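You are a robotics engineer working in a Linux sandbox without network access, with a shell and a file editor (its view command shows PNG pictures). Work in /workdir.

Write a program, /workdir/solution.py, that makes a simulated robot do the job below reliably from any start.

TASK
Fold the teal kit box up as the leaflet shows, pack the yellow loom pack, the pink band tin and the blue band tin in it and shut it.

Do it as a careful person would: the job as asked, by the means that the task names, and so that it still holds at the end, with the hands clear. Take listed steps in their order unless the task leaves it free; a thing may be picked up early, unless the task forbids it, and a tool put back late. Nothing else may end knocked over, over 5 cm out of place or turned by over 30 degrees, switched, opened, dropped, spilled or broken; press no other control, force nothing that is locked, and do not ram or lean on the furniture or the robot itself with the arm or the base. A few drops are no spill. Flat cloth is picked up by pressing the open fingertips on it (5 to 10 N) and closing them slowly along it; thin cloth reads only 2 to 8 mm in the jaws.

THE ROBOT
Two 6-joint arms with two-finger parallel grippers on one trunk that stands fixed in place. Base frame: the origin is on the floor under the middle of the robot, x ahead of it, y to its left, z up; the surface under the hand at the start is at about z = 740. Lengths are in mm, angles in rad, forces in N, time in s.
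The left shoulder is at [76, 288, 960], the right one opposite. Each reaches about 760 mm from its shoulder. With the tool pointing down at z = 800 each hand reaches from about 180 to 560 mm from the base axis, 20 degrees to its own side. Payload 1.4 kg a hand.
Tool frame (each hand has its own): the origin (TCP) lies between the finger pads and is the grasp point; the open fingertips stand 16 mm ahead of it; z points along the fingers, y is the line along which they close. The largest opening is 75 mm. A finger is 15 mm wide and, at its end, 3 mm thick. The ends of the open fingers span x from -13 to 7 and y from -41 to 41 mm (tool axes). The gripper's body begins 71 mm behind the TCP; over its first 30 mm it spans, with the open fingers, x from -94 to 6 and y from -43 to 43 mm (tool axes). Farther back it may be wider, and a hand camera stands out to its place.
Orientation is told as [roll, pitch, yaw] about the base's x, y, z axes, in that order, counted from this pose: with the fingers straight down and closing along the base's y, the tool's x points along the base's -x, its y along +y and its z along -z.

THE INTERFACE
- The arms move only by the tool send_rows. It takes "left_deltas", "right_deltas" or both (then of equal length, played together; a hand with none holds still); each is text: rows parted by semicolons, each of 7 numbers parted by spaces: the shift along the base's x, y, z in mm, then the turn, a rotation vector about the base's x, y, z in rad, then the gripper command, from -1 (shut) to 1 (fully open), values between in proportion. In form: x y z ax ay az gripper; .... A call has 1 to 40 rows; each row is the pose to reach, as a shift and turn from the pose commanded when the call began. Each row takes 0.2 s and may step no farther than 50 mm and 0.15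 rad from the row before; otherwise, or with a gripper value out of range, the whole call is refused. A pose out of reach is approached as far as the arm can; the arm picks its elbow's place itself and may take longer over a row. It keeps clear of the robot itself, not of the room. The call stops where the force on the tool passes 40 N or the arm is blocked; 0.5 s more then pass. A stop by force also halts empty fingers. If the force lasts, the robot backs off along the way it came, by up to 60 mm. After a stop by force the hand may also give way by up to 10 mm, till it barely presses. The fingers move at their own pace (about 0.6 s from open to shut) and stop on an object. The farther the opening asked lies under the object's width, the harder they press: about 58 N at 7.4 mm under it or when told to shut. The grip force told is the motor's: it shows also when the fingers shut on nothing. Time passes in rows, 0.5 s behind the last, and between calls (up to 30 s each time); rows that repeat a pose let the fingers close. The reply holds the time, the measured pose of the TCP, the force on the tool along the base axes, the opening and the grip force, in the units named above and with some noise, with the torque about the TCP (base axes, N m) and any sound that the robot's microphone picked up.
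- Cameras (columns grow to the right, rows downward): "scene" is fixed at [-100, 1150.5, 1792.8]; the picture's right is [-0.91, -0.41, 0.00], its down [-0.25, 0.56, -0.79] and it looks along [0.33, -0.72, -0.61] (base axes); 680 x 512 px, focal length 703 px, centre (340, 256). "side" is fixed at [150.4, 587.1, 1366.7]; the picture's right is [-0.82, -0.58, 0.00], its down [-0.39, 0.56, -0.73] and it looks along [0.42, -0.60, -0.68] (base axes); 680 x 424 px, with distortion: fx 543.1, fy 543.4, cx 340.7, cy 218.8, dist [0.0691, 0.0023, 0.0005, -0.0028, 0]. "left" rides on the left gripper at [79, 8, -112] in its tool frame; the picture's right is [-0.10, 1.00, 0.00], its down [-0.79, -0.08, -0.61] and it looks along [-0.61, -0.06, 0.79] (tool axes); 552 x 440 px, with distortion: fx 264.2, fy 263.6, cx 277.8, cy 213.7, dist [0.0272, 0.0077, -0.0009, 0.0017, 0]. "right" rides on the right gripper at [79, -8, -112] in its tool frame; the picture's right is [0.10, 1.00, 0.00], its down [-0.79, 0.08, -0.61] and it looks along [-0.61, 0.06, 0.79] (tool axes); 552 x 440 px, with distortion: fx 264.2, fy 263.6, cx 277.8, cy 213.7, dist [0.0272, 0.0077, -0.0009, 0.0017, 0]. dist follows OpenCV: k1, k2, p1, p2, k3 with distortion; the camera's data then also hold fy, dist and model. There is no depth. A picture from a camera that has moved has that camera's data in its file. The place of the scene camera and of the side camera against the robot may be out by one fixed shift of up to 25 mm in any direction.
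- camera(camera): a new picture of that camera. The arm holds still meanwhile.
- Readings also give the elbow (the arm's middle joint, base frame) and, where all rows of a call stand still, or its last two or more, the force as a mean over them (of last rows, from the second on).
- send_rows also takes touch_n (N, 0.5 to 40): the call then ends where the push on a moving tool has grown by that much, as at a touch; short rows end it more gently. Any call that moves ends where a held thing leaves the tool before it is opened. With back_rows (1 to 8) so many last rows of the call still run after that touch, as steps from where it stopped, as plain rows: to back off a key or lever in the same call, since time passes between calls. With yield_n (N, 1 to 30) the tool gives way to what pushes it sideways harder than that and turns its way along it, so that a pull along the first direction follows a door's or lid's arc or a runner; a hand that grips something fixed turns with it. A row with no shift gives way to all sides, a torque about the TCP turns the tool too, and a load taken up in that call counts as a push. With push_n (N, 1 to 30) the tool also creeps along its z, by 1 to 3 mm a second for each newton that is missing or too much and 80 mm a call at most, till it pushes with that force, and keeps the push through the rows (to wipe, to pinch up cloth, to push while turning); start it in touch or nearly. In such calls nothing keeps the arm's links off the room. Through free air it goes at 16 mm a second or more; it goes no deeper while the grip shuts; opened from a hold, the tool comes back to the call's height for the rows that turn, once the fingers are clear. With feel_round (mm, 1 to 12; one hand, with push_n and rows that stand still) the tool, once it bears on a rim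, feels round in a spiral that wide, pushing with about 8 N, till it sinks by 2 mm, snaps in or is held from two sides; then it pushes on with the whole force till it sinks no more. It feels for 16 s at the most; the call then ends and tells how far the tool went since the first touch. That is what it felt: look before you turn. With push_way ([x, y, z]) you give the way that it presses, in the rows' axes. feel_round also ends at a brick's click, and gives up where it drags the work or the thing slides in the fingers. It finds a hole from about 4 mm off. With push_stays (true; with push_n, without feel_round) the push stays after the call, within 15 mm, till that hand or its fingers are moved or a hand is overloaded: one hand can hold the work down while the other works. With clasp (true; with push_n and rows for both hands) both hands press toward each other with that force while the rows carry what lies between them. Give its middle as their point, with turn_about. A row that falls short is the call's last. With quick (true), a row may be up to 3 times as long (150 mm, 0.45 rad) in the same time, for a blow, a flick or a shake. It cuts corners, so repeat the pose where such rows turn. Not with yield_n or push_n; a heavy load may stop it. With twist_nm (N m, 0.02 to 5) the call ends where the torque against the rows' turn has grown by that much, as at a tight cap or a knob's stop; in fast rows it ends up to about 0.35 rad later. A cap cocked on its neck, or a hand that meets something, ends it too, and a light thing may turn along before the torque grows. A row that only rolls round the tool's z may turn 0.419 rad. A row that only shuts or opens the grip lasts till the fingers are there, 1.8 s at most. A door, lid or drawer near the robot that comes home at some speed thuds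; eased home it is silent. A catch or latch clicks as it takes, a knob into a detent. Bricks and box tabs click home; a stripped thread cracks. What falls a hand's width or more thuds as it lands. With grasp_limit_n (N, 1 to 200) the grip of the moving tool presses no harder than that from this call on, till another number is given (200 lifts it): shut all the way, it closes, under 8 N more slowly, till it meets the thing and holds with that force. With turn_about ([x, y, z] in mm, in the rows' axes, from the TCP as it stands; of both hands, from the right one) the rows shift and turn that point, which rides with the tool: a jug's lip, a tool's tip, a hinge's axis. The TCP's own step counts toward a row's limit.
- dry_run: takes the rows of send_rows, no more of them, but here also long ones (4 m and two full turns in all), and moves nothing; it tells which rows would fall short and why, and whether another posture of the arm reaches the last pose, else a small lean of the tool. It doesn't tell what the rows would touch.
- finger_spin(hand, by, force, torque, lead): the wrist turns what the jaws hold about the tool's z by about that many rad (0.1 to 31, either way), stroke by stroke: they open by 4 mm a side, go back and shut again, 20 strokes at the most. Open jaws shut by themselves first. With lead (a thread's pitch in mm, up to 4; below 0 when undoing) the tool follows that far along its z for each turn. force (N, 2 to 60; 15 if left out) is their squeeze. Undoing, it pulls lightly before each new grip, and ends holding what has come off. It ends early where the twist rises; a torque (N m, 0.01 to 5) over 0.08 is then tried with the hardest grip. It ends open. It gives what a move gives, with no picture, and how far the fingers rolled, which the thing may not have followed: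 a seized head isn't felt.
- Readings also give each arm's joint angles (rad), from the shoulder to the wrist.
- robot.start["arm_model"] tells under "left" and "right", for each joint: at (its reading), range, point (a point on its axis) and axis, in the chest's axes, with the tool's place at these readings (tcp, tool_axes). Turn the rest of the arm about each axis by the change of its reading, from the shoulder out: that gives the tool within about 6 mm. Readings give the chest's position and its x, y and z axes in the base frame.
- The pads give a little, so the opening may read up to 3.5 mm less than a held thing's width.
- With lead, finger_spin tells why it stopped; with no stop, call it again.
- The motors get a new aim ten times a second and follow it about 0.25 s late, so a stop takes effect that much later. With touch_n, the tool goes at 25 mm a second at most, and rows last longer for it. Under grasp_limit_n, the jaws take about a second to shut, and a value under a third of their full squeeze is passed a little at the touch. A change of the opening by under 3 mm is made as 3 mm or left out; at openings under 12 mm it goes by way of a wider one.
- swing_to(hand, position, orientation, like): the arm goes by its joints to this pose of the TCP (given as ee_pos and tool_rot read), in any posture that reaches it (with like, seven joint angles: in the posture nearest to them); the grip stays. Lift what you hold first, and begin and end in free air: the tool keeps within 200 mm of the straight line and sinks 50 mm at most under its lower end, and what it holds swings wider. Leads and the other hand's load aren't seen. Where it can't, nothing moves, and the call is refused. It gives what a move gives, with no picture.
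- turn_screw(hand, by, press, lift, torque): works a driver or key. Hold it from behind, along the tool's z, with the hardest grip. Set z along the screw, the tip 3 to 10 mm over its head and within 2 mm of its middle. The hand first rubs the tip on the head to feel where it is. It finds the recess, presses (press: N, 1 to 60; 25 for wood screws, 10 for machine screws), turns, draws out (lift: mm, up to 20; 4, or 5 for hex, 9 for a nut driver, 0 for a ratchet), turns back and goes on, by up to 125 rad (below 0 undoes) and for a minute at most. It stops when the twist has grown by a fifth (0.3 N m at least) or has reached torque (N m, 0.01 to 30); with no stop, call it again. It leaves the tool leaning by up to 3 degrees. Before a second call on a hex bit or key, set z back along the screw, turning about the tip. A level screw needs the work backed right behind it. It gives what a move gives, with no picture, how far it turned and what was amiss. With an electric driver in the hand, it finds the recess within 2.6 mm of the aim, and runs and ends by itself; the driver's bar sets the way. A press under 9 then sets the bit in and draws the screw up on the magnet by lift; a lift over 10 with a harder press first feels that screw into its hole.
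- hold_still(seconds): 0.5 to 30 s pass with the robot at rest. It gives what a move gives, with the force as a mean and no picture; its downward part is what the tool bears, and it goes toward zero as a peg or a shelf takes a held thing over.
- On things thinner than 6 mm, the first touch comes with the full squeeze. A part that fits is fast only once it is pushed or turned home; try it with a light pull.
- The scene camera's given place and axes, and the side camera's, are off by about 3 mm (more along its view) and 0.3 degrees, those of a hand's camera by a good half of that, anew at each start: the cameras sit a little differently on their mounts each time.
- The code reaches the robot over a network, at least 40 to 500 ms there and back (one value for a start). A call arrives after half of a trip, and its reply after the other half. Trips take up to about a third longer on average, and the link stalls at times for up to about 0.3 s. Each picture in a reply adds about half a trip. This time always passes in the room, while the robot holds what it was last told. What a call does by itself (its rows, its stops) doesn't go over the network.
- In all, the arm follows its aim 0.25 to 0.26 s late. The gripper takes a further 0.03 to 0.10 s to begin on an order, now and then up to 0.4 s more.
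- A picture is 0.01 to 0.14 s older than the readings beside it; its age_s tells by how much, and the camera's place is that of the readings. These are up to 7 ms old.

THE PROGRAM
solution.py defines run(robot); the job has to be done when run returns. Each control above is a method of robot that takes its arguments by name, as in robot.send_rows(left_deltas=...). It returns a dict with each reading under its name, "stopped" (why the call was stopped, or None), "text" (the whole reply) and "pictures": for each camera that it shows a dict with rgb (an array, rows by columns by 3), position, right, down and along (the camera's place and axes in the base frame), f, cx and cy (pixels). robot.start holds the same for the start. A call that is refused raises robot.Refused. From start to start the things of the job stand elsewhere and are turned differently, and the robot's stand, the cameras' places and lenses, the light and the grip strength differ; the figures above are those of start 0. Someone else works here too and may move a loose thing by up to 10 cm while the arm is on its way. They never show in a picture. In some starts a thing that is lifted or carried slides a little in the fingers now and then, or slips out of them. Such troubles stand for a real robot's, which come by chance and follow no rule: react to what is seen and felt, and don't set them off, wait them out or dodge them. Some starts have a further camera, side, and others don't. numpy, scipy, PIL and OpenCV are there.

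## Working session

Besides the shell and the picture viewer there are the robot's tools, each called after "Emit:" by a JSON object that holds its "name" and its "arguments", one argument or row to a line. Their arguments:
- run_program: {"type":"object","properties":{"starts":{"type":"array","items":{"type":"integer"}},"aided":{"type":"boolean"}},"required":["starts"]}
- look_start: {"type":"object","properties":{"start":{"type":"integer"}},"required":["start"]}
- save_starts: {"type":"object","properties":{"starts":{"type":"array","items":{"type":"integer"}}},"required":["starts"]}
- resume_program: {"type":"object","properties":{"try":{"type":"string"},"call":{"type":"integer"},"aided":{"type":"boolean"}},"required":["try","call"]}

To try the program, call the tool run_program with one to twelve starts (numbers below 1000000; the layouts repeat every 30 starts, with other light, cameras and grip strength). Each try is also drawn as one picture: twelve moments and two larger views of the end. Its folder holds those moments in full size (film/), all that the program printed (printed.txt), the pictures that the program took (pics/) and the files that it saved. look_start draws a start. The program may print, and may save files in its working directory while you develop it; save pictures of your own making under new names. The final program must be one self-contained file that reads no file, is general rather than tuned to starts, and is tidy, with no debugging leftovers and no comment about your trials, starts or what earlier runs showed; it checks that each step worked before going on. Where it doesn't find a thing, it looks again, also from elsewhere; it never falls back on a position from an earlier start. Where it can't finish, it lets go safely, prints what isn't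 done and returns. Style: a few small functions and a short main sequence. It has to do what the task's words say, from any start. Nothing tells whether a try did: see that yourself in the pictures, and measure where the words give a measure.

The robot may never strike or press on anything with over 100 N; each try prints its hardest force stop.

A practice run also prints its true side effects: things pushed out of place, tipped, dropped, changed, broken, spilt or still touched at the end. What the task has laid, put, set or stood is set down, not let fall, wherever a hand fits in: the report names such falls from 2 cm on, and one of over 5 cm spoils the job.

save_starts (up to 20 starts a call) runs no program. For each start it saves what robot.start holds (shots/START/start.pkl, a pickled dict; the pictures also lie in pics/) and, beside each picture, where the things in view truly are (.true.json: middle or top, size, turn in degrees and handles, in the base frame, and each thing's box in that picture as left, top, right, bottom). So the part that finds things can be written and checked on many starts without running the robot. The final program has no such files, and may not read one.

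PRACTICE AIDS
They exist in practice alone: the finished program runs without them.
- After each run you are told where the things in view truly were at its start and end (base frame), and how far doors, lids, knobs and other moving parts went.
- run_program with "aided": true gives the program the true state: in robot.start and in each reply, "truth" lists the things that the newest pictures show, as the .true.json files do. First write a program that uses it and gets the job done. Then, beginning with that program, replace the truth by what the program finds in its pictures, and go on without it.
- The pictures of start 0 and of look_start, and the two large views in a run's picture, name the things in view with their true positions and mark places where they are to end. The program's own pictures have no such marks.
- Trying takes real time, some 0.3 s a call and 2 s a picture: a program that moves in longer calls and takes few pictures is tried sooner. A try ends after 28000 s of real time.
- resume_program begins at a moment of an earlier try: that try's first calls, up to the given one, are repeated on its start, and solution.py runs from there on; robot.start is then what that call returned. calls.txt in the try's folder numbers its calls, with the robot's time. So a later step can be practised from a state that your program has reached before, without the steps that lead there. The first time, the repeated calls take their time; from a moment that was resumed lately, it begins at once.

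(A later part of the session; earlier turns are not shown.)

View /workdir/pics/m.png

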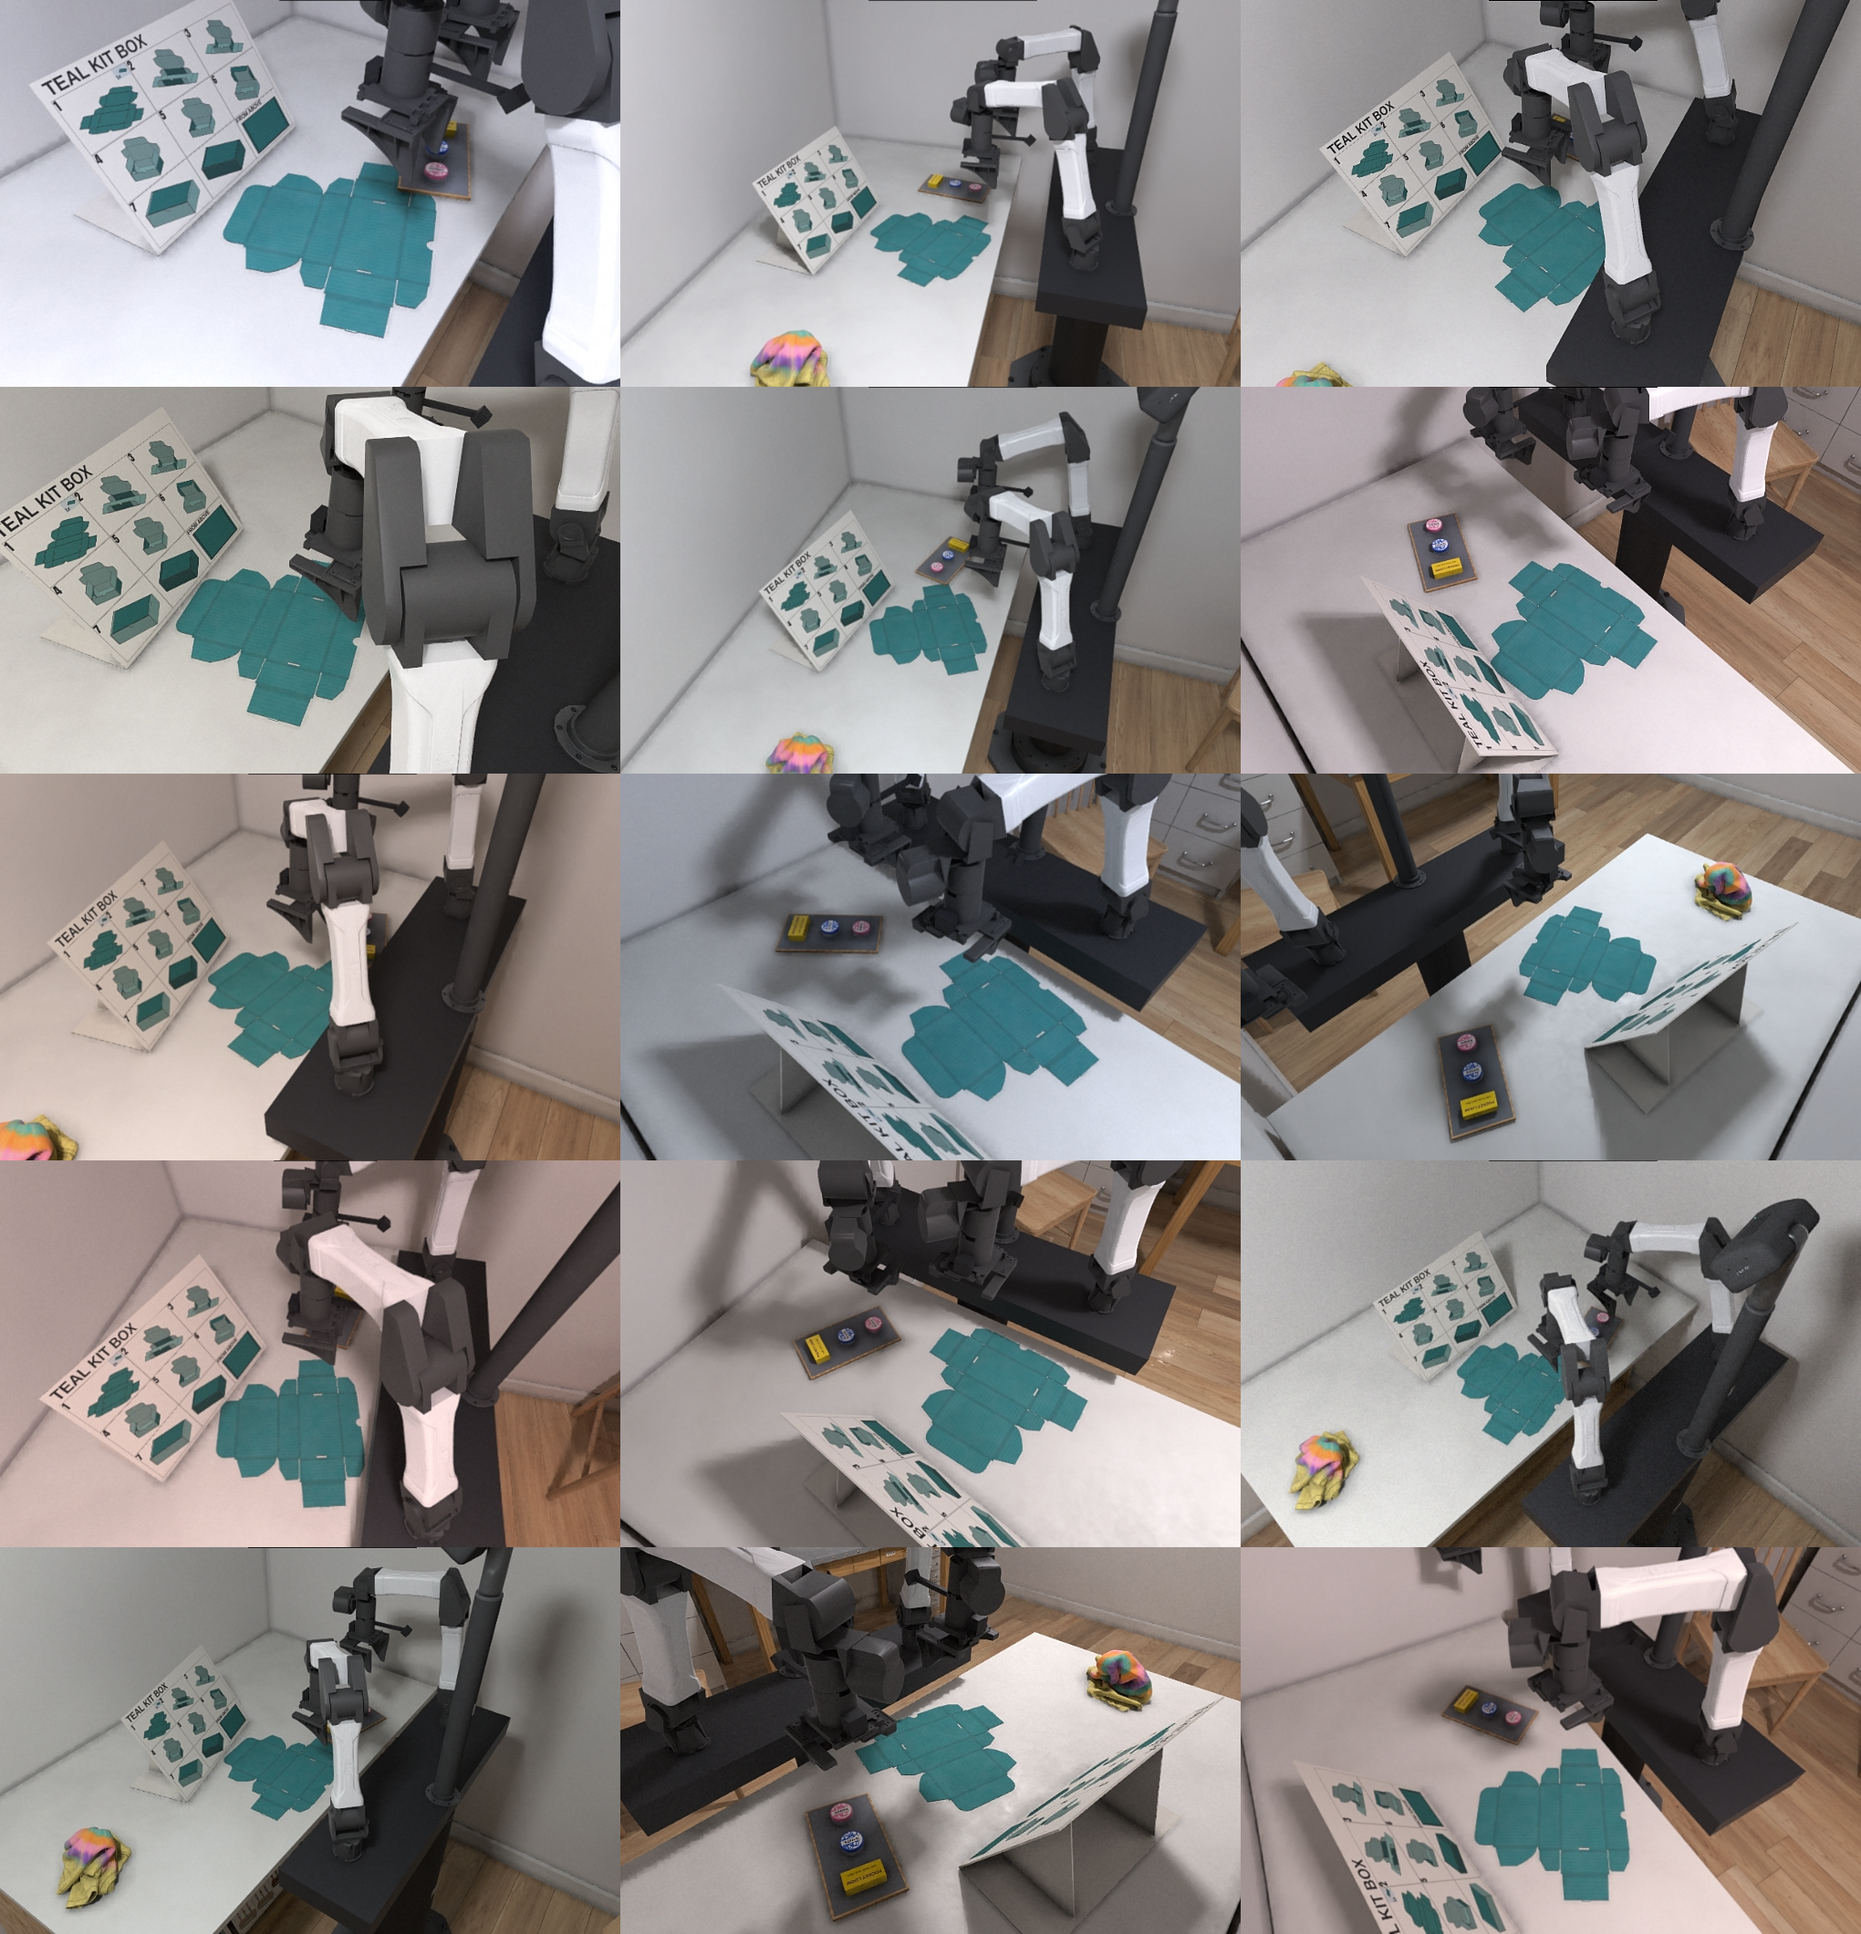

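```bash
cd /workdir; python3 -c "
import json,glob,pickle
names=set()
for s in range(30):
    T={}
    for f in sorted(glob.glob(f'shots/{s}/pics/*.true.json')):
        for t in json.load(open(f))['things']: T[t['name']]=t
    names|=set(T)
    st=pickle.load(open(f'shots/{s}/start.pkl','rb'))
    g=lambda n:(T[n]['centre'][:2],T[n]['yaw']) if n in T else None
    print(s,g('teal kit box'),T['teal kit box']['size'],g('yellow loom pack'),g('pink band tin'),g('blue band tin'),len(st['pictures']))
print(names)
import cv2
im=pickle.load(open('shots/0/start.pkl','rb'))['pictures']['side']['rgb']
cv2.imwrite('pics/a.png',cv2.resize(im[0:290,20:330,::-1],None,fx=4,fy=4,interpolation=cv2.INTER_CUBIC))
cv2.imwrite('pics/b.png',cv2.resize(im[160:390,230:500,::-1],None,fx=4,fy=4,interpolation=cv2.INTER_CUBIC))
"
```

```text
0 ([397.0, 58.0], -69.0) [171.0, 102.0, 2.0] ([430.0, -267.0], -157.0) ([371.0, -130.0], -157.0) ([401.0, -199.0], -157.0) 4
1 ([444.0, 160.0], -109.0) [171.0, 102.0, 2.0] ([568.0, -207.0], -97.0) ([419.0, -190.0], -97.0) ([494.0, -198.0], -97.0) 4
2 ([277.0, 108.0], -106.0) [171.0, 102.0, 2.0] ([504.0, -254.0], -99.0) ([356.0, -231.0], -99.0) ([430.0, -243.0], -99.0) 4
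3 ([405.0, -4.0], -71.0) [171.0, 102.0, 2.0] ([502.0, -392.0], -152.0) ([431.0, -260.0], -152.0) ([466.0, -326.0], -152.0) 4
4 ([405.0, 92.0], -60.0) [171.0, 102.0, 2.0] ([477.0, -282.0], 165.0) ([515.0, -137.0], 165.0) ([496.0, -210.0], 165.0) 4
5 ([448.0, 177.0], -79.0) [171.0, 102.0, 2.0] ([628.0, -120.0], -20.0) ([577.0, -261.0], -20.0) ([602.0, -191.0], -20.0) 4
6 ([297.0, 91.0], -100.0) [171.0, 102.0, 2.0] ([249.0, -148.0], 22.0) ([305.0, -287.0], 22.0) ([277.0, -218.0], 22.0) 4
7 ([294.0, 234.0], -97.0) [171.0, 102.0, 2.0] ([476.0, -275.0], -136.0) ([373.0, -166.0], -136.0) ([424.0, -221.0], -136.0) 4
8 ([395.0, 168.0], -71.0) [171.0, 102.0, 2.0] ([550.0, -297.0], -121.0) ([421.0, -220.0], -121.0) ([486.0, -258.0], -121.0) 4
9 ([286.0, 107.0], -75.0) [171.0, 102.0, 2.0] ([292.0, -330.0], 171.0) ([316.0, -181.0], 171.0) ([304.0, -256.0], 171.0) 4
10 ([277.0, 181.0], -93.0) [171.0, 102.0, 2.0] ([457.0, -241.0], -119.0) ([325.0, -169.0], -119.0) ([391.0, -205.0], -119.0) 4
11 ([436.0, 145.0], -78.0) [171.0, 102.0, 2.0] ([426.0, -85.0], 16.0) ([467.0, -229.0], 16.0) ([447.0, -157.0], 16.0) 4
12 ([381.0, 54.0], -86.0) [171.0, 102.0, 2.0] ([412.0, -181.0], -15.0) ([373.0, -325.0], -15.0) ([393.0, -253.0], -15.0) 4
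13 ([280.0, 148.0], -106.0) [171.0, 102.0, 2.0] ([472.0, -222.0], -112.0) ([333.0, -166.0], -112.0) ([402.0, -194.0], -112.0) 4
14 ([350.0, 238.0], -121.0) [171.0, 102.0, 2.0] ([446.0, -214.0], -146.0) ([362.0, -90.0], -146.0) ([404.0, -152.0], -146.0) 4
15 ([307.0, 38.0], -106.0) [171.0, 102.0, 2.0] ([382.0, -238.0], -12.0) ([352.0, -385.0], -12.0) ([367.0, -311.0], -12.0) 4
16 ([335.0, 74.0], -56.0) [171.0, 102.0, 2.0] ([287.0, -222.0], 34.0) ([370.0, -347.0], 34.0) ([328.0, -285.0], 34.0) 4
17 ([348.0, 111.0], -73.0) [171.0, 102.0, 2.0] ([376.0, -240.0], 85.0) ([526.0, -254.0], 85.0) ([451.0, -247.0], 85.0) 4
18 ([318.0, 115.0], -107.0) [171.0, 102.0, 2.0] ([420.0, -313.0], -121.0) ([291.0, -236.0], -121.0) ([355.0, -275.0], -121.0) 4
19 ([334.0, 22.0], -115.0) [171.0, 102.0, 2.0] ([396.0, -427.0], 152.0) ([467.0, -295.0], 152.0) ([431.0, -361.0], 152.0) 4
20 ([298.0, 108.0], -56.0) [171.0, 102.0, 2.0] ([430.0, -170.0], -65.0) ([294.0, -234.0], -65.0) ([362.0, -202.0], -65.0) 4
21 ([343.0, 281.0], -101.0) [171.0, 102.0, 2.0] ([436.0, -40.0], -41.0) ([338.0, -153.0], -41.0) ([387.0, -96.0], -41.0) 4
22 ([286.0, 155.0], -79.0) [171.0, 102.0, 2.0] ([386.0, -324.0], 162.0) ([432.0, -181.0], 162.0) ([409.0, -253.0], 162.0) 4
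23 ([385.0, 123.0], -110.0) [171.0, 102.0, 2.0] ([550.0, -191.0], -77.0) ([404.0, -224.0], -77.0) ([477.0, -208.0], -77.0) 4
24 ([396.0, 155.0], -73.0) [171.0, 102.0, 2.0] ([390.0, -260.0], -168.0) ([358.0, -114.0], -168.0) ([374.0, -187.0], -168.0) 4
25 ([395.0, 170.0], -123.0) [171.0, 102.0, 2.0] ([384.0, -311.0], 134.0) ([492.0, -206.0], 134.0) ([438.0, -258.0], 134.0) 4
26 ([309.0, 174.0], -113.0) [171.0, 102.0, 2.0] ([350.0, -91.0], 12.0) ([383.0, -238.0], 12.0) ([366.0, -165.0], 12.0) 4
27 ([404.0, 126.0], -92.0) [171.0, 102.0, 2.0] ([371.0, -232.0], 163.0) ([414.0, -88.0], 163.0) ([393.0, -160.0], 163.0) 4
28 ([345.0, 31.0], -56.0) [171.0, 102.0, 2.0] ([364.0, -278.0], 105.0) ([509.0, -238.0], 105.0) ([436.0, -258.0], 105.0) 4
29 ([345.0, 20.0], -99.0) [171.0, 102.0, 2.0] ([407.0, -291.0], -46.0) ([300.0, -395.0], -46.0) ([353.0, -343.0], -46.0) 4
{'pink band tin', 'teal kit box lid', 'teal kit box', 'blue band tin', 'teal kit box right outer wall', 'teal kit box right lid wing', 'teal kit box tuck flap', 'party goods board', 'teal kit box left back ear', 'teal kit box right inner wall', 'yellow loom pack', 'teal kit box inside', 'teal kit box left outer wall', 'teal kit box right back ear', 'teal kit box front wall', 'teal kit box left front ear', 'teal kit box left inner wall', 'teal kit box right front ear', 'teal kit box back wall', 'teal kit box left lid wing', 'teal kit box right wall top', 'teal kit box left wall top'}
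```

View /workdir/pics/a.png

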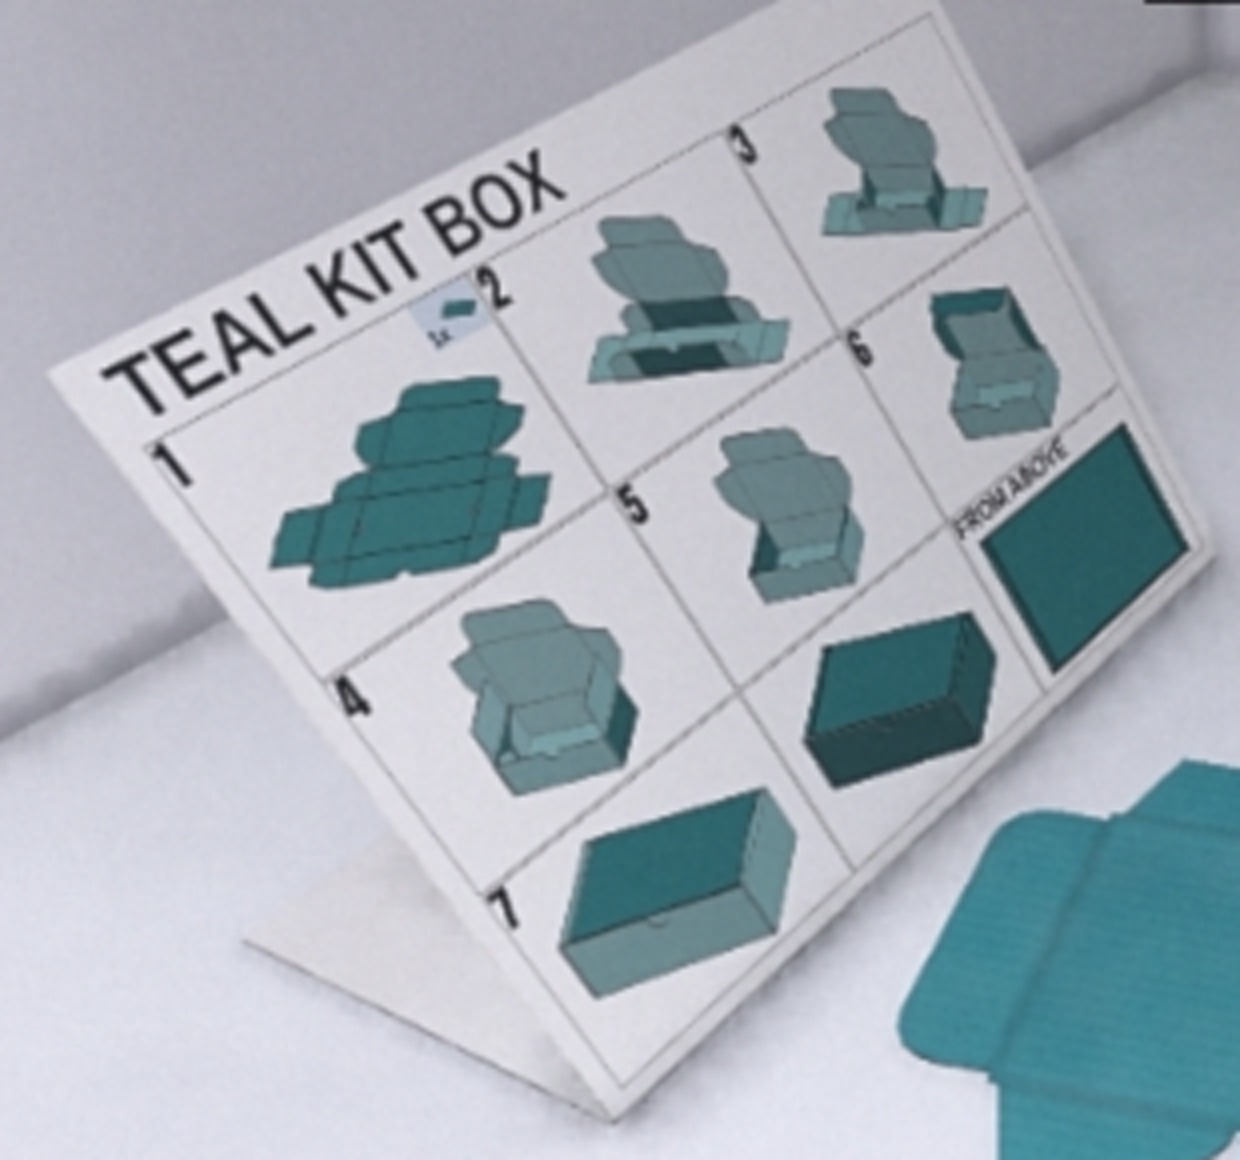

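View /workdir/pics/b.png

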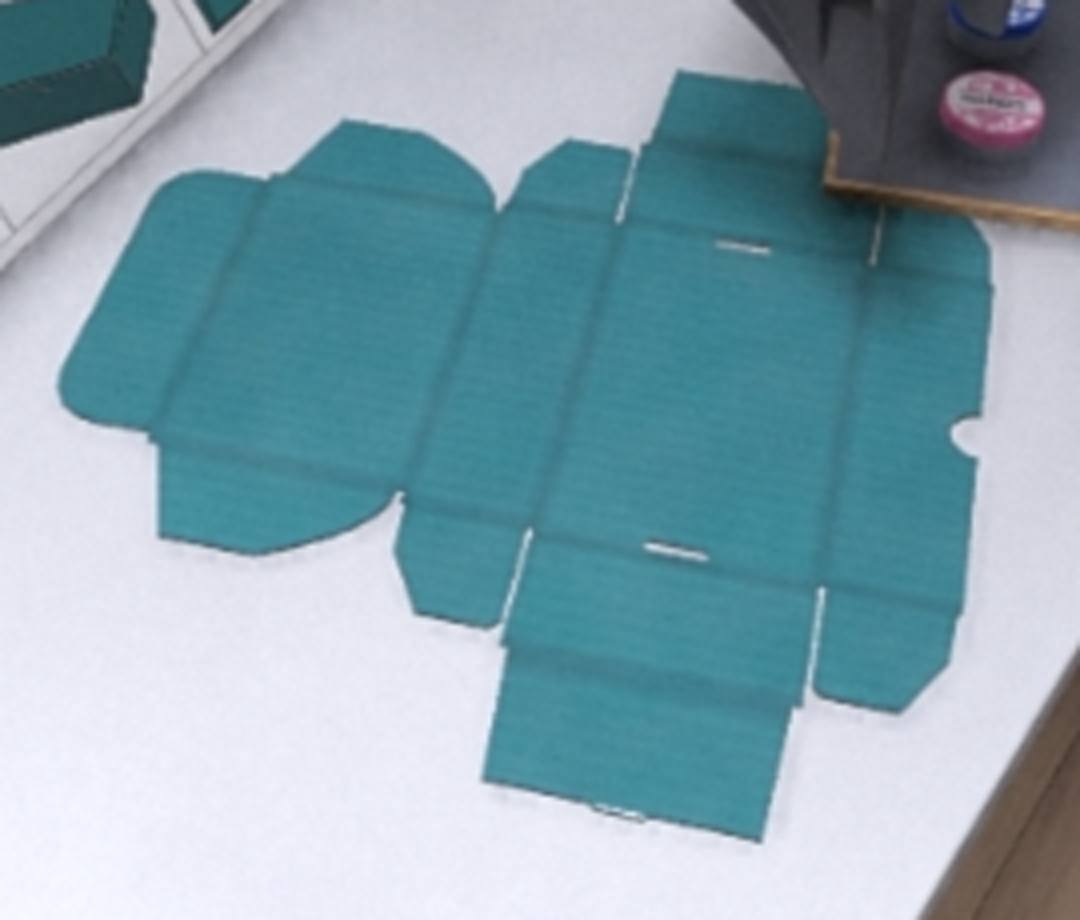

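```bash
cd /workdir; python3 -c "
import json,glob,pickle,numpy as np,collections
D=collections.defaultdict(lambda:collections.defaultdict(list))
for s in range(30):
    T={}
    for f in sorted(glob.glob(f'shots/{s}/pics/*.true.json')):
        for t in json.load(open(f))['things']: T[t['name']]=t
    b=T['teal kit box'];a=np.radians(b['yaw']);R=np.array([[np.cos(a),-np.sin(a),0],[np.sin(a),np.cos(a),0],[0,0,1]]);c=np.array(b['centre'])
    for n,t in T.items():
        if 'moves' in t:
            D[n]['centre'].append((np.array(t['centre'])-c)@R);D[n]['pivot'].append((np.array(t['pivot'])-c)@R);D[n]['axis'].append(np.array(t['axis'])@R)
            D[n]['so'].append(t['shut_open']);D[n]['now'].append([t['now']])
            if 'handles' in t:D[n]['h'].append((np.array(t['handles'][0])-c)@R)
for n,d in D.items():
    print(n[13:],len(d['centre']),{k:np.round(np.mean(v,0),1).tolist() for k,v in d.items()})
"; python3 -c "
import pkgutil
print(sorted(m.name for m in pkgutil.iter_modules() if 'site-packages' in str(m.module_finder) or 'dist-packages' in str(m.module_finder)))"; which gcc g++ cc
```

```text
front wall 30 {'centre': [-0.1, -75.7, 0.0], 'pivot': [-0.1, -51.0, 0.0], 'axis': [-1.0, -0.0, 0.0], 'so': [90.0, 0.0], 'now': [0.0]}
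left front ear 22 {'centre': [-105.4, -74.4, 0.0], 'pivot': [-83.4, -76.6, 0.0], 'axis': [0.0, 1.0, 0.0], 'so': [90.0, 0.0], 'now': [0.0], 'h': [-122.5, -70.7, 0.0]}
left outer wall 28 {'centre': [-110.9, -0.1, 0.0], 'pivot': [-85.9, -0.1, 0.0], 'axis': [-0.0, 1.0, 0.0], 'so': [90.0, 0.0], 'now': [0.0]}
left wall top 18 {'centre': [-138.5, -0.3, 0.0], 'pivot': [-135.9, -0.0, 0.0], 'axis': [0.0, 1.0, 0.0], 'so': [90.0, 0.0], 'now': [0.0]}
left inner wall 8 {'centre': [-164.8, -0.1, 0.0], 'pivot': [-140.4, -0.0, 0.0], 'axis': [-0.0, 1.0, 0.0], 'so': [90.0, 0.0], 'now': [0.0], 'h': [-181.7, 0.0, 0.0]}
right front ear 29 {'centre': [105.3, -74.3, 0.0], 'pivot': [83.3, -76.5, 0.0], 'axis': [0.0, -1.0, 0.0], 'so': [90.0, 0.0], 'now': [-0.0], 'h': [122.3, -70.5, 0.0]}
back wall 30 {'centre': [-0.1, 76.1, 0.0], 'pivot': [-0.1, 51.0, 0.0], 'axis': [1.0, 0.0, 0.0], 'so': [90.0, 0.0], 'now': [-0.0]}
left back ear 12 {'centre': [-105.5, 74.5, 0.0], 'pivot': [-83.4, 76.6, 0.0], 'axis': [0.0, 1.0, 0.0], 'so': [90.0, 0.0], 'now': [0.0], 'h': [-122.4, 70.7, 0.0]}
right inner wall 26 {'centre': [164.8, 0.1, 0.0], 'pivot': [140.4, 0.1, 0.0], 'axis': [0.0, -1.0, 0.0], 'so': [90.0, 0.0], 'now': [-0.0], 'h': [181.8, 0.1, 0.0]}
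right outer wall 29 {'centre': [110.9, 0.0, 0.0], 'pivot': [85.7, 0.1, 0.0], 'axis': [0.0, -1.0, 0.0], 'so': [90.0, 0.0], 'now': [0.0]}
right wall top 29 {'centre': [138.2, -0.1, 0.0], 'pivot': [135.6, 0.1, 0.0], 'axis': [0.0, -1.0, 0.0], 'so': [90.0, 0.0], 'now': [-0.0]}
right back ear 23 {'centre': [105.1, 74.5, 0.0], 'pivot': [83.2, 76.5, 0.0], 'axis': [0.0, -1.0, 0.0], 'so': [90.0, 0.0], 'now': [0.0], 'h': [122.2, 70.6, 0.0]}
lid 11 {'centre': [-0.3, 150.9, 0.0], 'pivot': [-0.2, 101.1, 0.0], 'axis': [1.0, 0.0, 0.0], 'so': [90.0, 0.0], 'now': [0.0]}
right lid wing 12 {'centre': [95.4, 152.8, 0.0], 'pivot': [77.0, 150.2, 0.0], 'axis': [0.0, -1.0, 0.0], 'so': [90.0, 0.0], 'now': [0.0], 'h': [111.0, 163.6, 0.0]}
left lid wing 1 {'centre': [-95.7, 152.5, 0.0], 'pivot': [-77.5, 150.5, 0.0], 'axis': [0.0, 1.0, 0.0], 'so': [90.0, 0.0], 'now': [0.0], 'h': [-111.4, 163.6, 0.0]}
tuck flap 1 {'centre': [1.0, 221.8, 0.0], 'pivot': [0.6, 200.6, 0.0], 'axis': [1.0, 0.0, 0.0], 'so': [90.0, 0.0], 'now': [0.0], 'h': [0.3, 235.8, 0.0]}
['OpenGL', 'PIL', 'absl', 'etils', 'fsspec', 'glfw', 'importlib_resources', 'mujoco', 'numpy', 'scipy', 'typing_extensions', 'zipp']which: no gcc in (/usr/local/sbin:/usr/local/bin:/usr/sbin:/usr/bin:/sbin:/bin)
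which: no g++ in (/usr/local/sbin:/usr/local/bin:/usr/sbin:/usr/bin:/sbin:/bin)
which: no cc in (/usr/local/sbin:/usr/local/bin:/usr/sbin:/usr/bin:/sbin:/bin)
```

```bash
mkdir -p /workdir/dev; cd /workdir; cat > solution.py <<'EOF'
import os, sys, time
import numpy as np
from scipy.spatial.transform import Rotation as Rot
R0=np.diag([-1.,1,-1])
def pose(r,h): return np.array(r[h+'_ee_pos']), Rot.from_euler('xyz',r[h+'_tool_rot']).as_matrix()@R0
def run(robot):
    print(os.getcwd(), os.path.exists('/workdir/dev'))
    cmd={h:pose(robot.start,h) for h in('left','right')}
    def go(h,p,e,g=1):
        R=Rot.from_euler('xyz',e).as_matrix()@R0
        d=np.array(p)-cmd[h][0]; w=Rot.from_matrix(R@cmd[h][1].T).as_rotvec()
        n=int(max(np.linalg.norm(d)/35,np.linalg.norm(w)/0.12))+1
        rows=';'.join(' '.join('%.4f'%v for v in [*(d*k/n),*(w*k/n),g]) for k in list(range(1,n+1))+[n,n])
        t=time.time()
        r=robot.send_rows(**{h+'_deltas':rows})
        cmd[h]=(np.array(p,float),R)
        print('GO',h,p,e,time.time()-t,list(r['pictures']));print(r['text'])
        return r
    go('right',[300,-350,1000],[0,0,0])
    go('left',[300,180,980],[0,0,0])
    r=robot.camera(camera='left'); print(r['text'], list(r))
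    go('left',[330,180,1000],[0,0.5,0])
    r=robot.camera(camera='left')
    go('left',[400,180,900],[0,0.5,0])
    r=robot.camera(camera='left')
    go('left',[480,180,900],[0,-0.4,0])
    r=robot.camera(camera='left')
    go('left',[330,180,820],[0,0,0],-1)
    r=robot.camera(camera='left')
    r=robot.camera(camera='scene')
    r=robot.camera(camera='side')
EOF
```

```text
(no output)
```

Emit:
{"name": "run_program", "arguments": {
  "starts": [10],
  "aided": true
}}

```text
start 10: the program ran to its end; ended at 12 s after 13 calls; force stops 0; side effects: none; picture: runs/003_start10/film.png
truly, at the start (base frame, mm): teal kit box middle [277.0, 181.0, 741.0], turned -93.0 degrees; yellow loom pack middle [457.0, -241.0, 758.0], turned -119.0 degrees; teal kit box inside top [281.0, 181.0, 742.0], turned -93.0 degrees; pink band tin middle [325.0, -169.0, 757.0], turned -119.0 degrees; blue band tin middle [391.0, -205.0, 757.0], turned -119.0 degrees; party goods board middle [391.0, -205.0, 744.0], turned -119.0 degrees; teal kit box right outer wall middle [271.0, 71.0, 741.0], turned to -0.0 degrees (shut 90.0, open 0.0); teal kit box right wall top middle [270.0, 43.0, 741.0], turned to -0.0 degrees (shut 90.0, open 0.0); teal kit box right inner wall middle [269.0, 17.0, 741.0], turned to -0.0 degrees (shut 90.0, open 0.0); teal kit box right front ear middle [197.0, 80.0, 741.0], turned to -0.0 degrees (shut 90.0, open 0.0); teal kit box right back ear middle [346.0, 73.0, 741.0], turned to 0.0 degrees (shut 90.0, open 0.0); teal kit box front wall middle [201.0, 185.0, 741.0], turned to 0.0 degrees (shut 90.0, open 0.0); teal kit box back wall middle [353.0, 178.0, 741.0], turned to -0.0 degrees (shut 90.0, open 0.0); teal kit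 box right lid wing middle [424.0, 78.0, 741.0], turned to 0.0 degrees (shut 90.0, open 0.0); teal kit box lid middle [428.0, 174.0, 741.0], turned to -0.0 degrees (shut 90.0, open 0.0); teal kit box left outer wall middle [282.0, 292.0, 741.0], turned to -0.0 degrees (shut 90.0, open 0.0)
truly, at the end (base frame, mm): teal kit box middle [277.0, 181.0, 741.0], turned -93.0 degrees; yellow loom pack middle [457.0, -241.0, 758.0], turned -119.0 degrees; teal kit box inside top [281.0, 181.0, 742.0], turned -93.0 degrees; pink band tin middle [325.0, -169.0, 757.0], turned -119.0 degrees; blue band tin middle [391.0, -205.0, 757.0], turned -119.0 degrees; teal kit box back wall middle [353.0, 178.0, 741.0], turned to -0.0 degrees (shut 90.0, open 0.0); teal kit box left back ear middle [356.0, 283.0, 741.0], turned to 0.0 degrees (shut 90.0, open 0.0); teal kit box right back ear middle [346.0, 73.0, 741.0], turned to 0.0 degrees (shut 90.0, open 0.0); teal kit box lid middle [428.0, 174.0, 741.0], turned to -0.0 degrees (shut 90.0, open 0.0); teal kit box front wall middle [201.0, 185.0, 741.0], turned to 0.0 degrees (shut 90.0, open 0.0); teal kit box left outer wall middle [282.0, 292.0, 741.0], turned to -0.0 degrees (shut 90.0, open 0.0); teal kit box right outer wall middle [271.0, 71.0, 741.0], turned to -0.0 degrees (shut 90.0, open 0.0); teal kit box left wall top middle [284.0, 320.0, 741.0], turned to -0.0 degrees (shut 90.0, open 0.0); teal kit box right wall top middle [270.0, 43.0, 741.0], turned to -0.0 degrees (shut 90.0, open 0.0); teal kit box left lid wing middle [434.0, 270.0, 741.0], turned to 0.0 degrees (shut 90.0, open 0.0); teal kit box right lid wing middle [424.0, 78.0, 741.0], turned to 0.0 degrees (shut 90.0, open 0.0)
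truly, parts that move: teal kit box right outer wall turns from 90 (shut) to 0 (open) degrees: -0 at the start, -0 to -0 on the way, -0 at the end; teal kit box right wall top turns from 90 (shut) to 0 (open) degrees: -0 at the start, -0 to -0 on the way, -0 at the end; teal kit box right inner wall turns from 90 (shut) to 0 (open) degrees: -0 at the start, -0 to -0 on the way, -0 at the end; teal kit box right front ear turns from 90 (shut) to 0 (open) degrees: -0 at the start, -0 to -0 on the way, -0 at the end; teal kit box right back ear turns from 90 (shut) to 0 (open) degrees: 0 at the start, 0 to 0 on the way, 0 at the end; teal kit box front wall turns from 90 (shut) to 0 (open) degrees: 0 at the start, 0 to 0 on the way, 0 at the end; teal kit box back wall turns from 90 (shut) to 0 (open) degrees: -0 at the start, -0 to -0 on the way, -0 at the end; teal kit box right lid wing turns from 90 (shut) to 0 (open) degrees: 0 at the start, 0 to 0 on the way, 0 at the end
.42, 1.14, -0.47]
left_ft_torque: [-0.01, 0.02, -0.01]
left_grip_width: 74.9
left_finger_force: 0.1
left_joint angles: [0.291, 0.648, 0.0, 1.389, 1.292, 1.513, 0.288]
left_elbow: [232.0, 249.0, 1170.9]
right_ee_pos: [300.4, -350.4, 999.3]
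right_tool_rot: [-0.003, 0.005, 0.0]
right_wrist_force: [-0.7, 0.0, -1.1]
right_mean force: [-0.52, 0.3, -1.0]
right_ft_torque: [-0.04, -0.05, 0.0]
right_grip_width: 74.9
right_finger_force: 0.1
right_joint angles: [-0.173, 0.068, 0.0, 1.679, 1.398, 1.576, -0.171]
right_elbow: [98.1, -307.1, 1223.2]
left joints allow a turn about the tool's z of: [2.443, -1.745]
chest position: [0.1, 0.0, 960.1]
chest axes: [[1.0, 0.0, 0.0], [0.0, 1.0, 0.0], [0.0, 0.0, 1.0]]
GO left [480, 180, 900] [0, -0.4, 0] 1.6717138290405273 []
clock: 9.8
left_ee_pos: [459.8, 180.1, 884.8]
left_tool_rot: [-0.004, -0.695, 0.007]
left_wrist_force: [2.9, -0.6, -0.5]
left_mean force: [4.46, -1.29, -0.28]
left_ft_torque: [-0.03, 0.04, 0.0]
left_grip_width: 74.9
left_finger_force: 0.0
left_joint angles: [0.351, 0.23, 0.0, 2.068, 0.18, 1.792, 0.279]
left_elbow: [135.1, 272.0, 1217.0]
right_ee_pos: [300.4, -350.4, 999.4]
right_tool_rot: [-0.003, 0.004, 0.0]
right_wrist_force: [-0.2, 0.4, -2.1]
right_mean force: [-0.4, 0.27, -0.91]
right_ft_torque: [-0.04, -0.03, 0.04]
right_grip_width: 74.9
right_finger_force: 0.1
right_joint angles: [-0.173, 0.068, 0.0, 1.679, 1.398, 1.576, -0.171]
right_elbow: [98.1, -307.1, 1223.2]
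left joints allow a turn about the tool's z of: [2.443, -1.745]
chest position: [0.1, 0.0, 960.1]
chest axes: [[1.0, 0.0, 0.0], [0.0, 1.0, 0.0], [0.0, 0.0, 1.0]]
GO left [330, 180, 820] [0, 0, 0] 1.4854621887207031 []
clock: 11.8
left_ee_pos: [315.2, 179.7, 808.6]
left_tool_rot: [0.0, -0.319, -0.001]
left_wrist_force: [0.7, 0.4, 2.2]
left_mean force: [0.95, 0.19, 1.3]
left_ft_torque: [0.04, -0.05, -0.03]
left_grip_width: 0.0
left_finger_force: 41.6
left_joint angles: [0.457, 0.169, 0.0, 2.377, 0.307, 1.709, 0.436]
left_elbow: [117.9, 272.0, 1220.0]
right_ee_pos: [300.4, -350.4, 999.4]
right_tool_rot: [-0.003, 0.004, 0.0]
right_wrist_force: [-1.0, -0.2, -1.4]
right_mean force: [-0.13, 0.51, -0.86]
right_ft_torque: [-0.08, -0.02, -0.03]
right_grip_width: 74.9
right_finger_force: 0.1
right_joint angles: [-0.173, 0.068, 0.0, 1.679, 1.398, 1.576, -0.171]
right_elbow: [97.1, -307.0, 1223.2]
left joints allow a turn about the tool's z of: [2.618, -1.571]
chest position: [0.1, 0.0, 960.1]
chest axes: [[1.0, 0.0, 0.0], [0.0, 1.0, 0.0], [0.0, 0.0, 1.0]]
```

```bash
cd /workdir/runs/003_start10; ls -R . | head -60; cat calls.txt | cut -c1-300; grep -v '^right\|^chest' printed.txt | head -120
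```

```text
.:
calls.txt
film
film.png
pics
printed.txt
solution.py

./film:
00_0s.png
01_0s.png
02_5s.png
03_5s.png
04_5s.png
05_12s.png
06_12s.png
07_12s.png
08_12s.png
09_12s.png
10_12s.png
11_12s.png

./pics:
000_left.json
000_left.png
000_right.json
000_right.png
000_scene.json
000_scene.png
000_side.json
000_side.png
003_left.json
003_left.png
006_left.json
006_left.png
008_left.json
008_left.png
010_left.json
010_left.png
013_left.json
013_left.png
014_scene.json
014_scene.png
015_side.json
015_side.png
1 2.4 s send_rows
2 4.1 s send_rows
3 4.2 s camera
4 5.4 s send_rows
5 5.4 s camera
6 7.2 s send_rows
7 7.2 s camera
8 9.8 s send_rows
9 9.8 s camera
10 11.8 s send_rows
11 11.9 s camera
12 11.9 s camera
13 12.0 s camera
/workdir/runs/003_start10 True
GO right [300, -350, 1000] [0, 0, 0] 1.7220220565795898 []
clock: 2.4
left_ee_pos: [260.7, 79.3, 998.3]
left_tool_rot: [-0.009, 0.0, -0.003]
left_wrist_force: [-0.4, -0.2, -1.1]
left_mean force: [-0.03, -0.27, -0.3]
left_ft_torque: [0.01, 0.01, 0.01]
left_grip_width: 74.9
left_finger_force: 0.0
left_joint angles: [0.731, 0.218, 0.0, 1.511, 1.407, 1.564, 0.728]
left_elbow: [117.1, 248.9, 1218.0]
GO left [300, 180, 980] [0, 0, 0] 1.296325922012329 []
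clock: 4.1
left_ee_pos: [299.8, 181.7, 980.0]
left_tool_rot: [0.005, 0.009, 0.003]
left_wrist_force: [2.4, -0.2, 0.4]
left_mean force: [4.31, -2.36, 1.65]
left_ft_torque: [0.02, 0.03, -0.01]
left_grip_width: 74.9
left_finger_force: 0.1
left_joint angles: [0.396, 0.143, 0.0, 1.672, 1.335, 1.573, 0.4]
left_elbow: [113.0, 278.0, 1221.0]
left joints allow a turn about the tool's z of: [2.618, -1.745]
taken ['stopped', 'text', 'taken', 'truth', 'pictures']
GO left [330, 180, 1000] [0, 0.5, 0] 0.8090627193450928 []
clock: 5.4
left_ee_pos: [310.8, 180.5, 986.7]
left_tool_rot: [0.003, 0.185, 0.002]
left_wrist_force: [-3.1, 0.2, -0.3]
left_ft_torque: [0.05, -0.04, -0.01]
left_grip_width: 74.9
left_finger_force: 0.1
left_joint angles: [0.354, 0.335, 0.0, 1.454, 1.529, 1.51, 0.349]
left_elbow: [160.0, 262.9, 1209.0]
left hand out of reach, approached as far as the arm can: row 3 (row 3: joint 4 at its end (1 is at the shoulder); short by 9.0 mm and 0.105 rad)
left joints allow a turn about the tool's z of: [2.443, -1.745]
GO left [400, 180, 900] [0, 0.5, 0] 1.1315741539001465 []
clock: 7.2
left_ee_pos: [378.8, 181.3, 886.9]
left_tool_rot: [-0.002, 0.194, 0.002]
left_wrist_force: [-3.4, 0.6, 1.0]
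left_mean force: [-6.42, 1.14, -0.47]
left_ft_torque: [-0.01, 0.02, -0.01]
left_grip_width: 74.9
left_finger_force: 0.1
left_joint angles: [0.291, 0.648, 0.0, 1.389, 1.292, 1.513, 0.288]
left_elbow: [232.0, 249.0, 1170.9]
left joints allow a turn about the tool's z of: [2.443, -1.745]
GO left [480, 180, 900] [0, -0.4, 0] 1.6717138290405273 []
clock: 9.8
left_ee_pos: [459.8, 180.1, 884.8]
left_tool_rot: [-0.004, -0.695, 0.007]
left_wrist_force: [2.9, -0.6, -0.5]
left_mean force: [4.46, -1.29, -0.28]
left_ft_torque: [-0.03, 0.04, 0.0]
left_grip_width: 74.9
left_finger_force: 0.0
left_joint angles: [0.351, 0.23, 0.0, 2.068, 0.18, 1.792, 0.279]
left_elbow: [135.1, 272.0, 1217.0]
left joints allow a turn about the tool's z of: [2.443, -1.745]
GO left [330, 180, 820] [0, 0, 0] 1.4854621887207031 []
clock: 11.8
left_ee_pos: [315.2, 179.7, 808.6]
left_tool_rot: [0.0, -0.319, -0.001]
left_wrist_force: [0.7, 0.4, 2.2]
left_mean force: [0.95, 0.19, 1.3]
left_ft_torque: [0.04, -0.05, -0.03]
left_grip_width: 0.0
left_finger_force: 41.6
left_joint angles: [0.457, 0.169, 0.0, 2.377, 0.307, 1.709, 0.436]
left_elbow: [117.9, 272.0, 1220.0]
left joints allow a turn about the tool's z of: [2.618, -1.571]
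```

View /workdir/runs/003_start10/film.png

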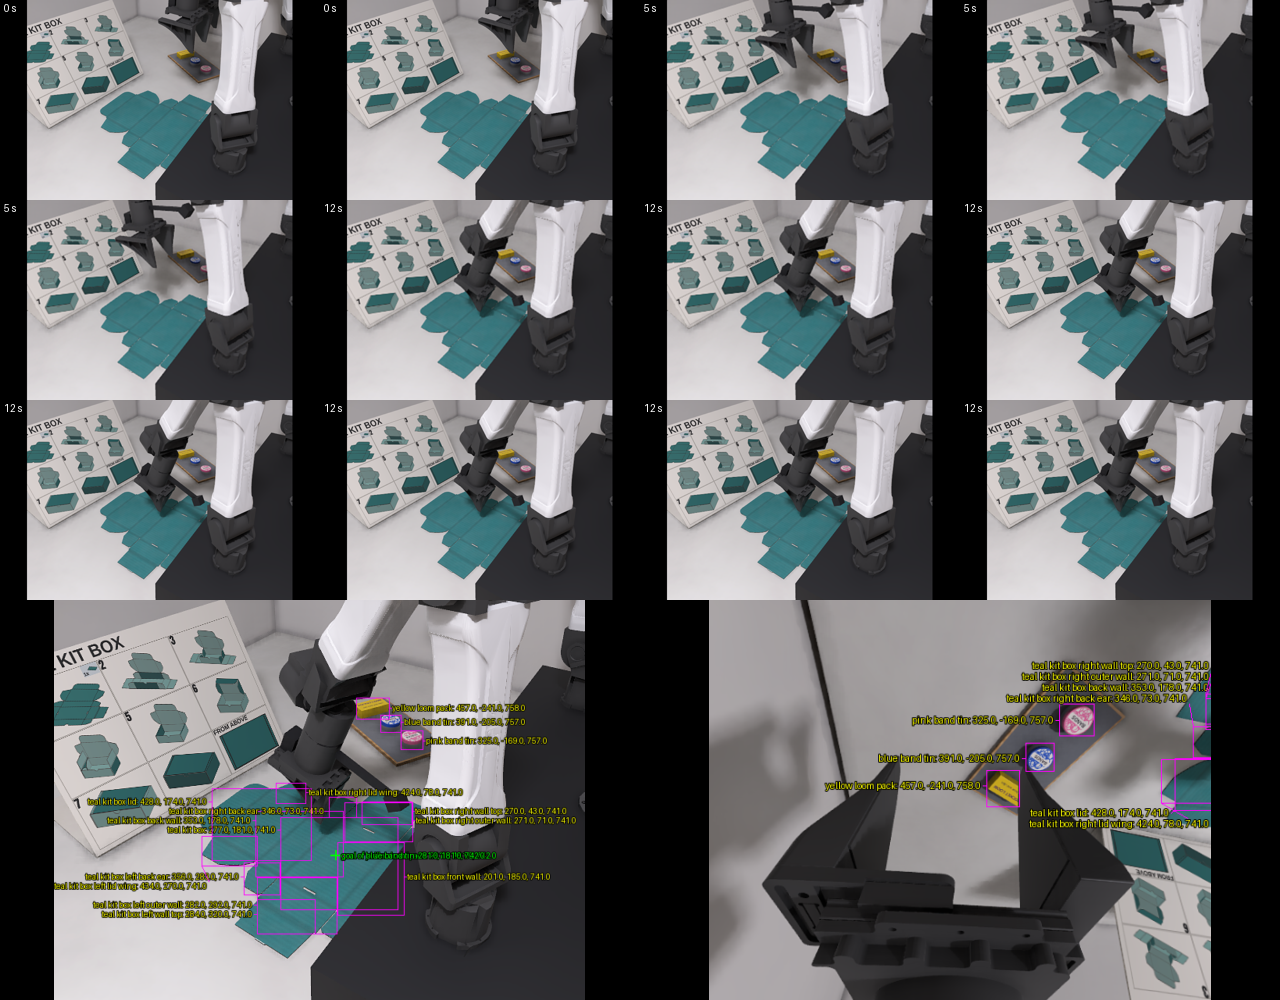

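```bash
cd /workdir; python3 -c "
import cv2,numpy as np
d='runs/003_start10/pics/'
ims=[cv2.imread(d+n+'_left.png') for n in ('003','008','010','013')]
ims=[cv2.resize(i,None,fx=1.7,fy=1.7,interpolation=cv2.INTER_CUBIC) for i in ims]
cv2.imwrite('pics/a.png',np.vstack([np.hstack(ims[:2]),np.hstack(ims[2:])]))
"
```

```text
(no output)
```

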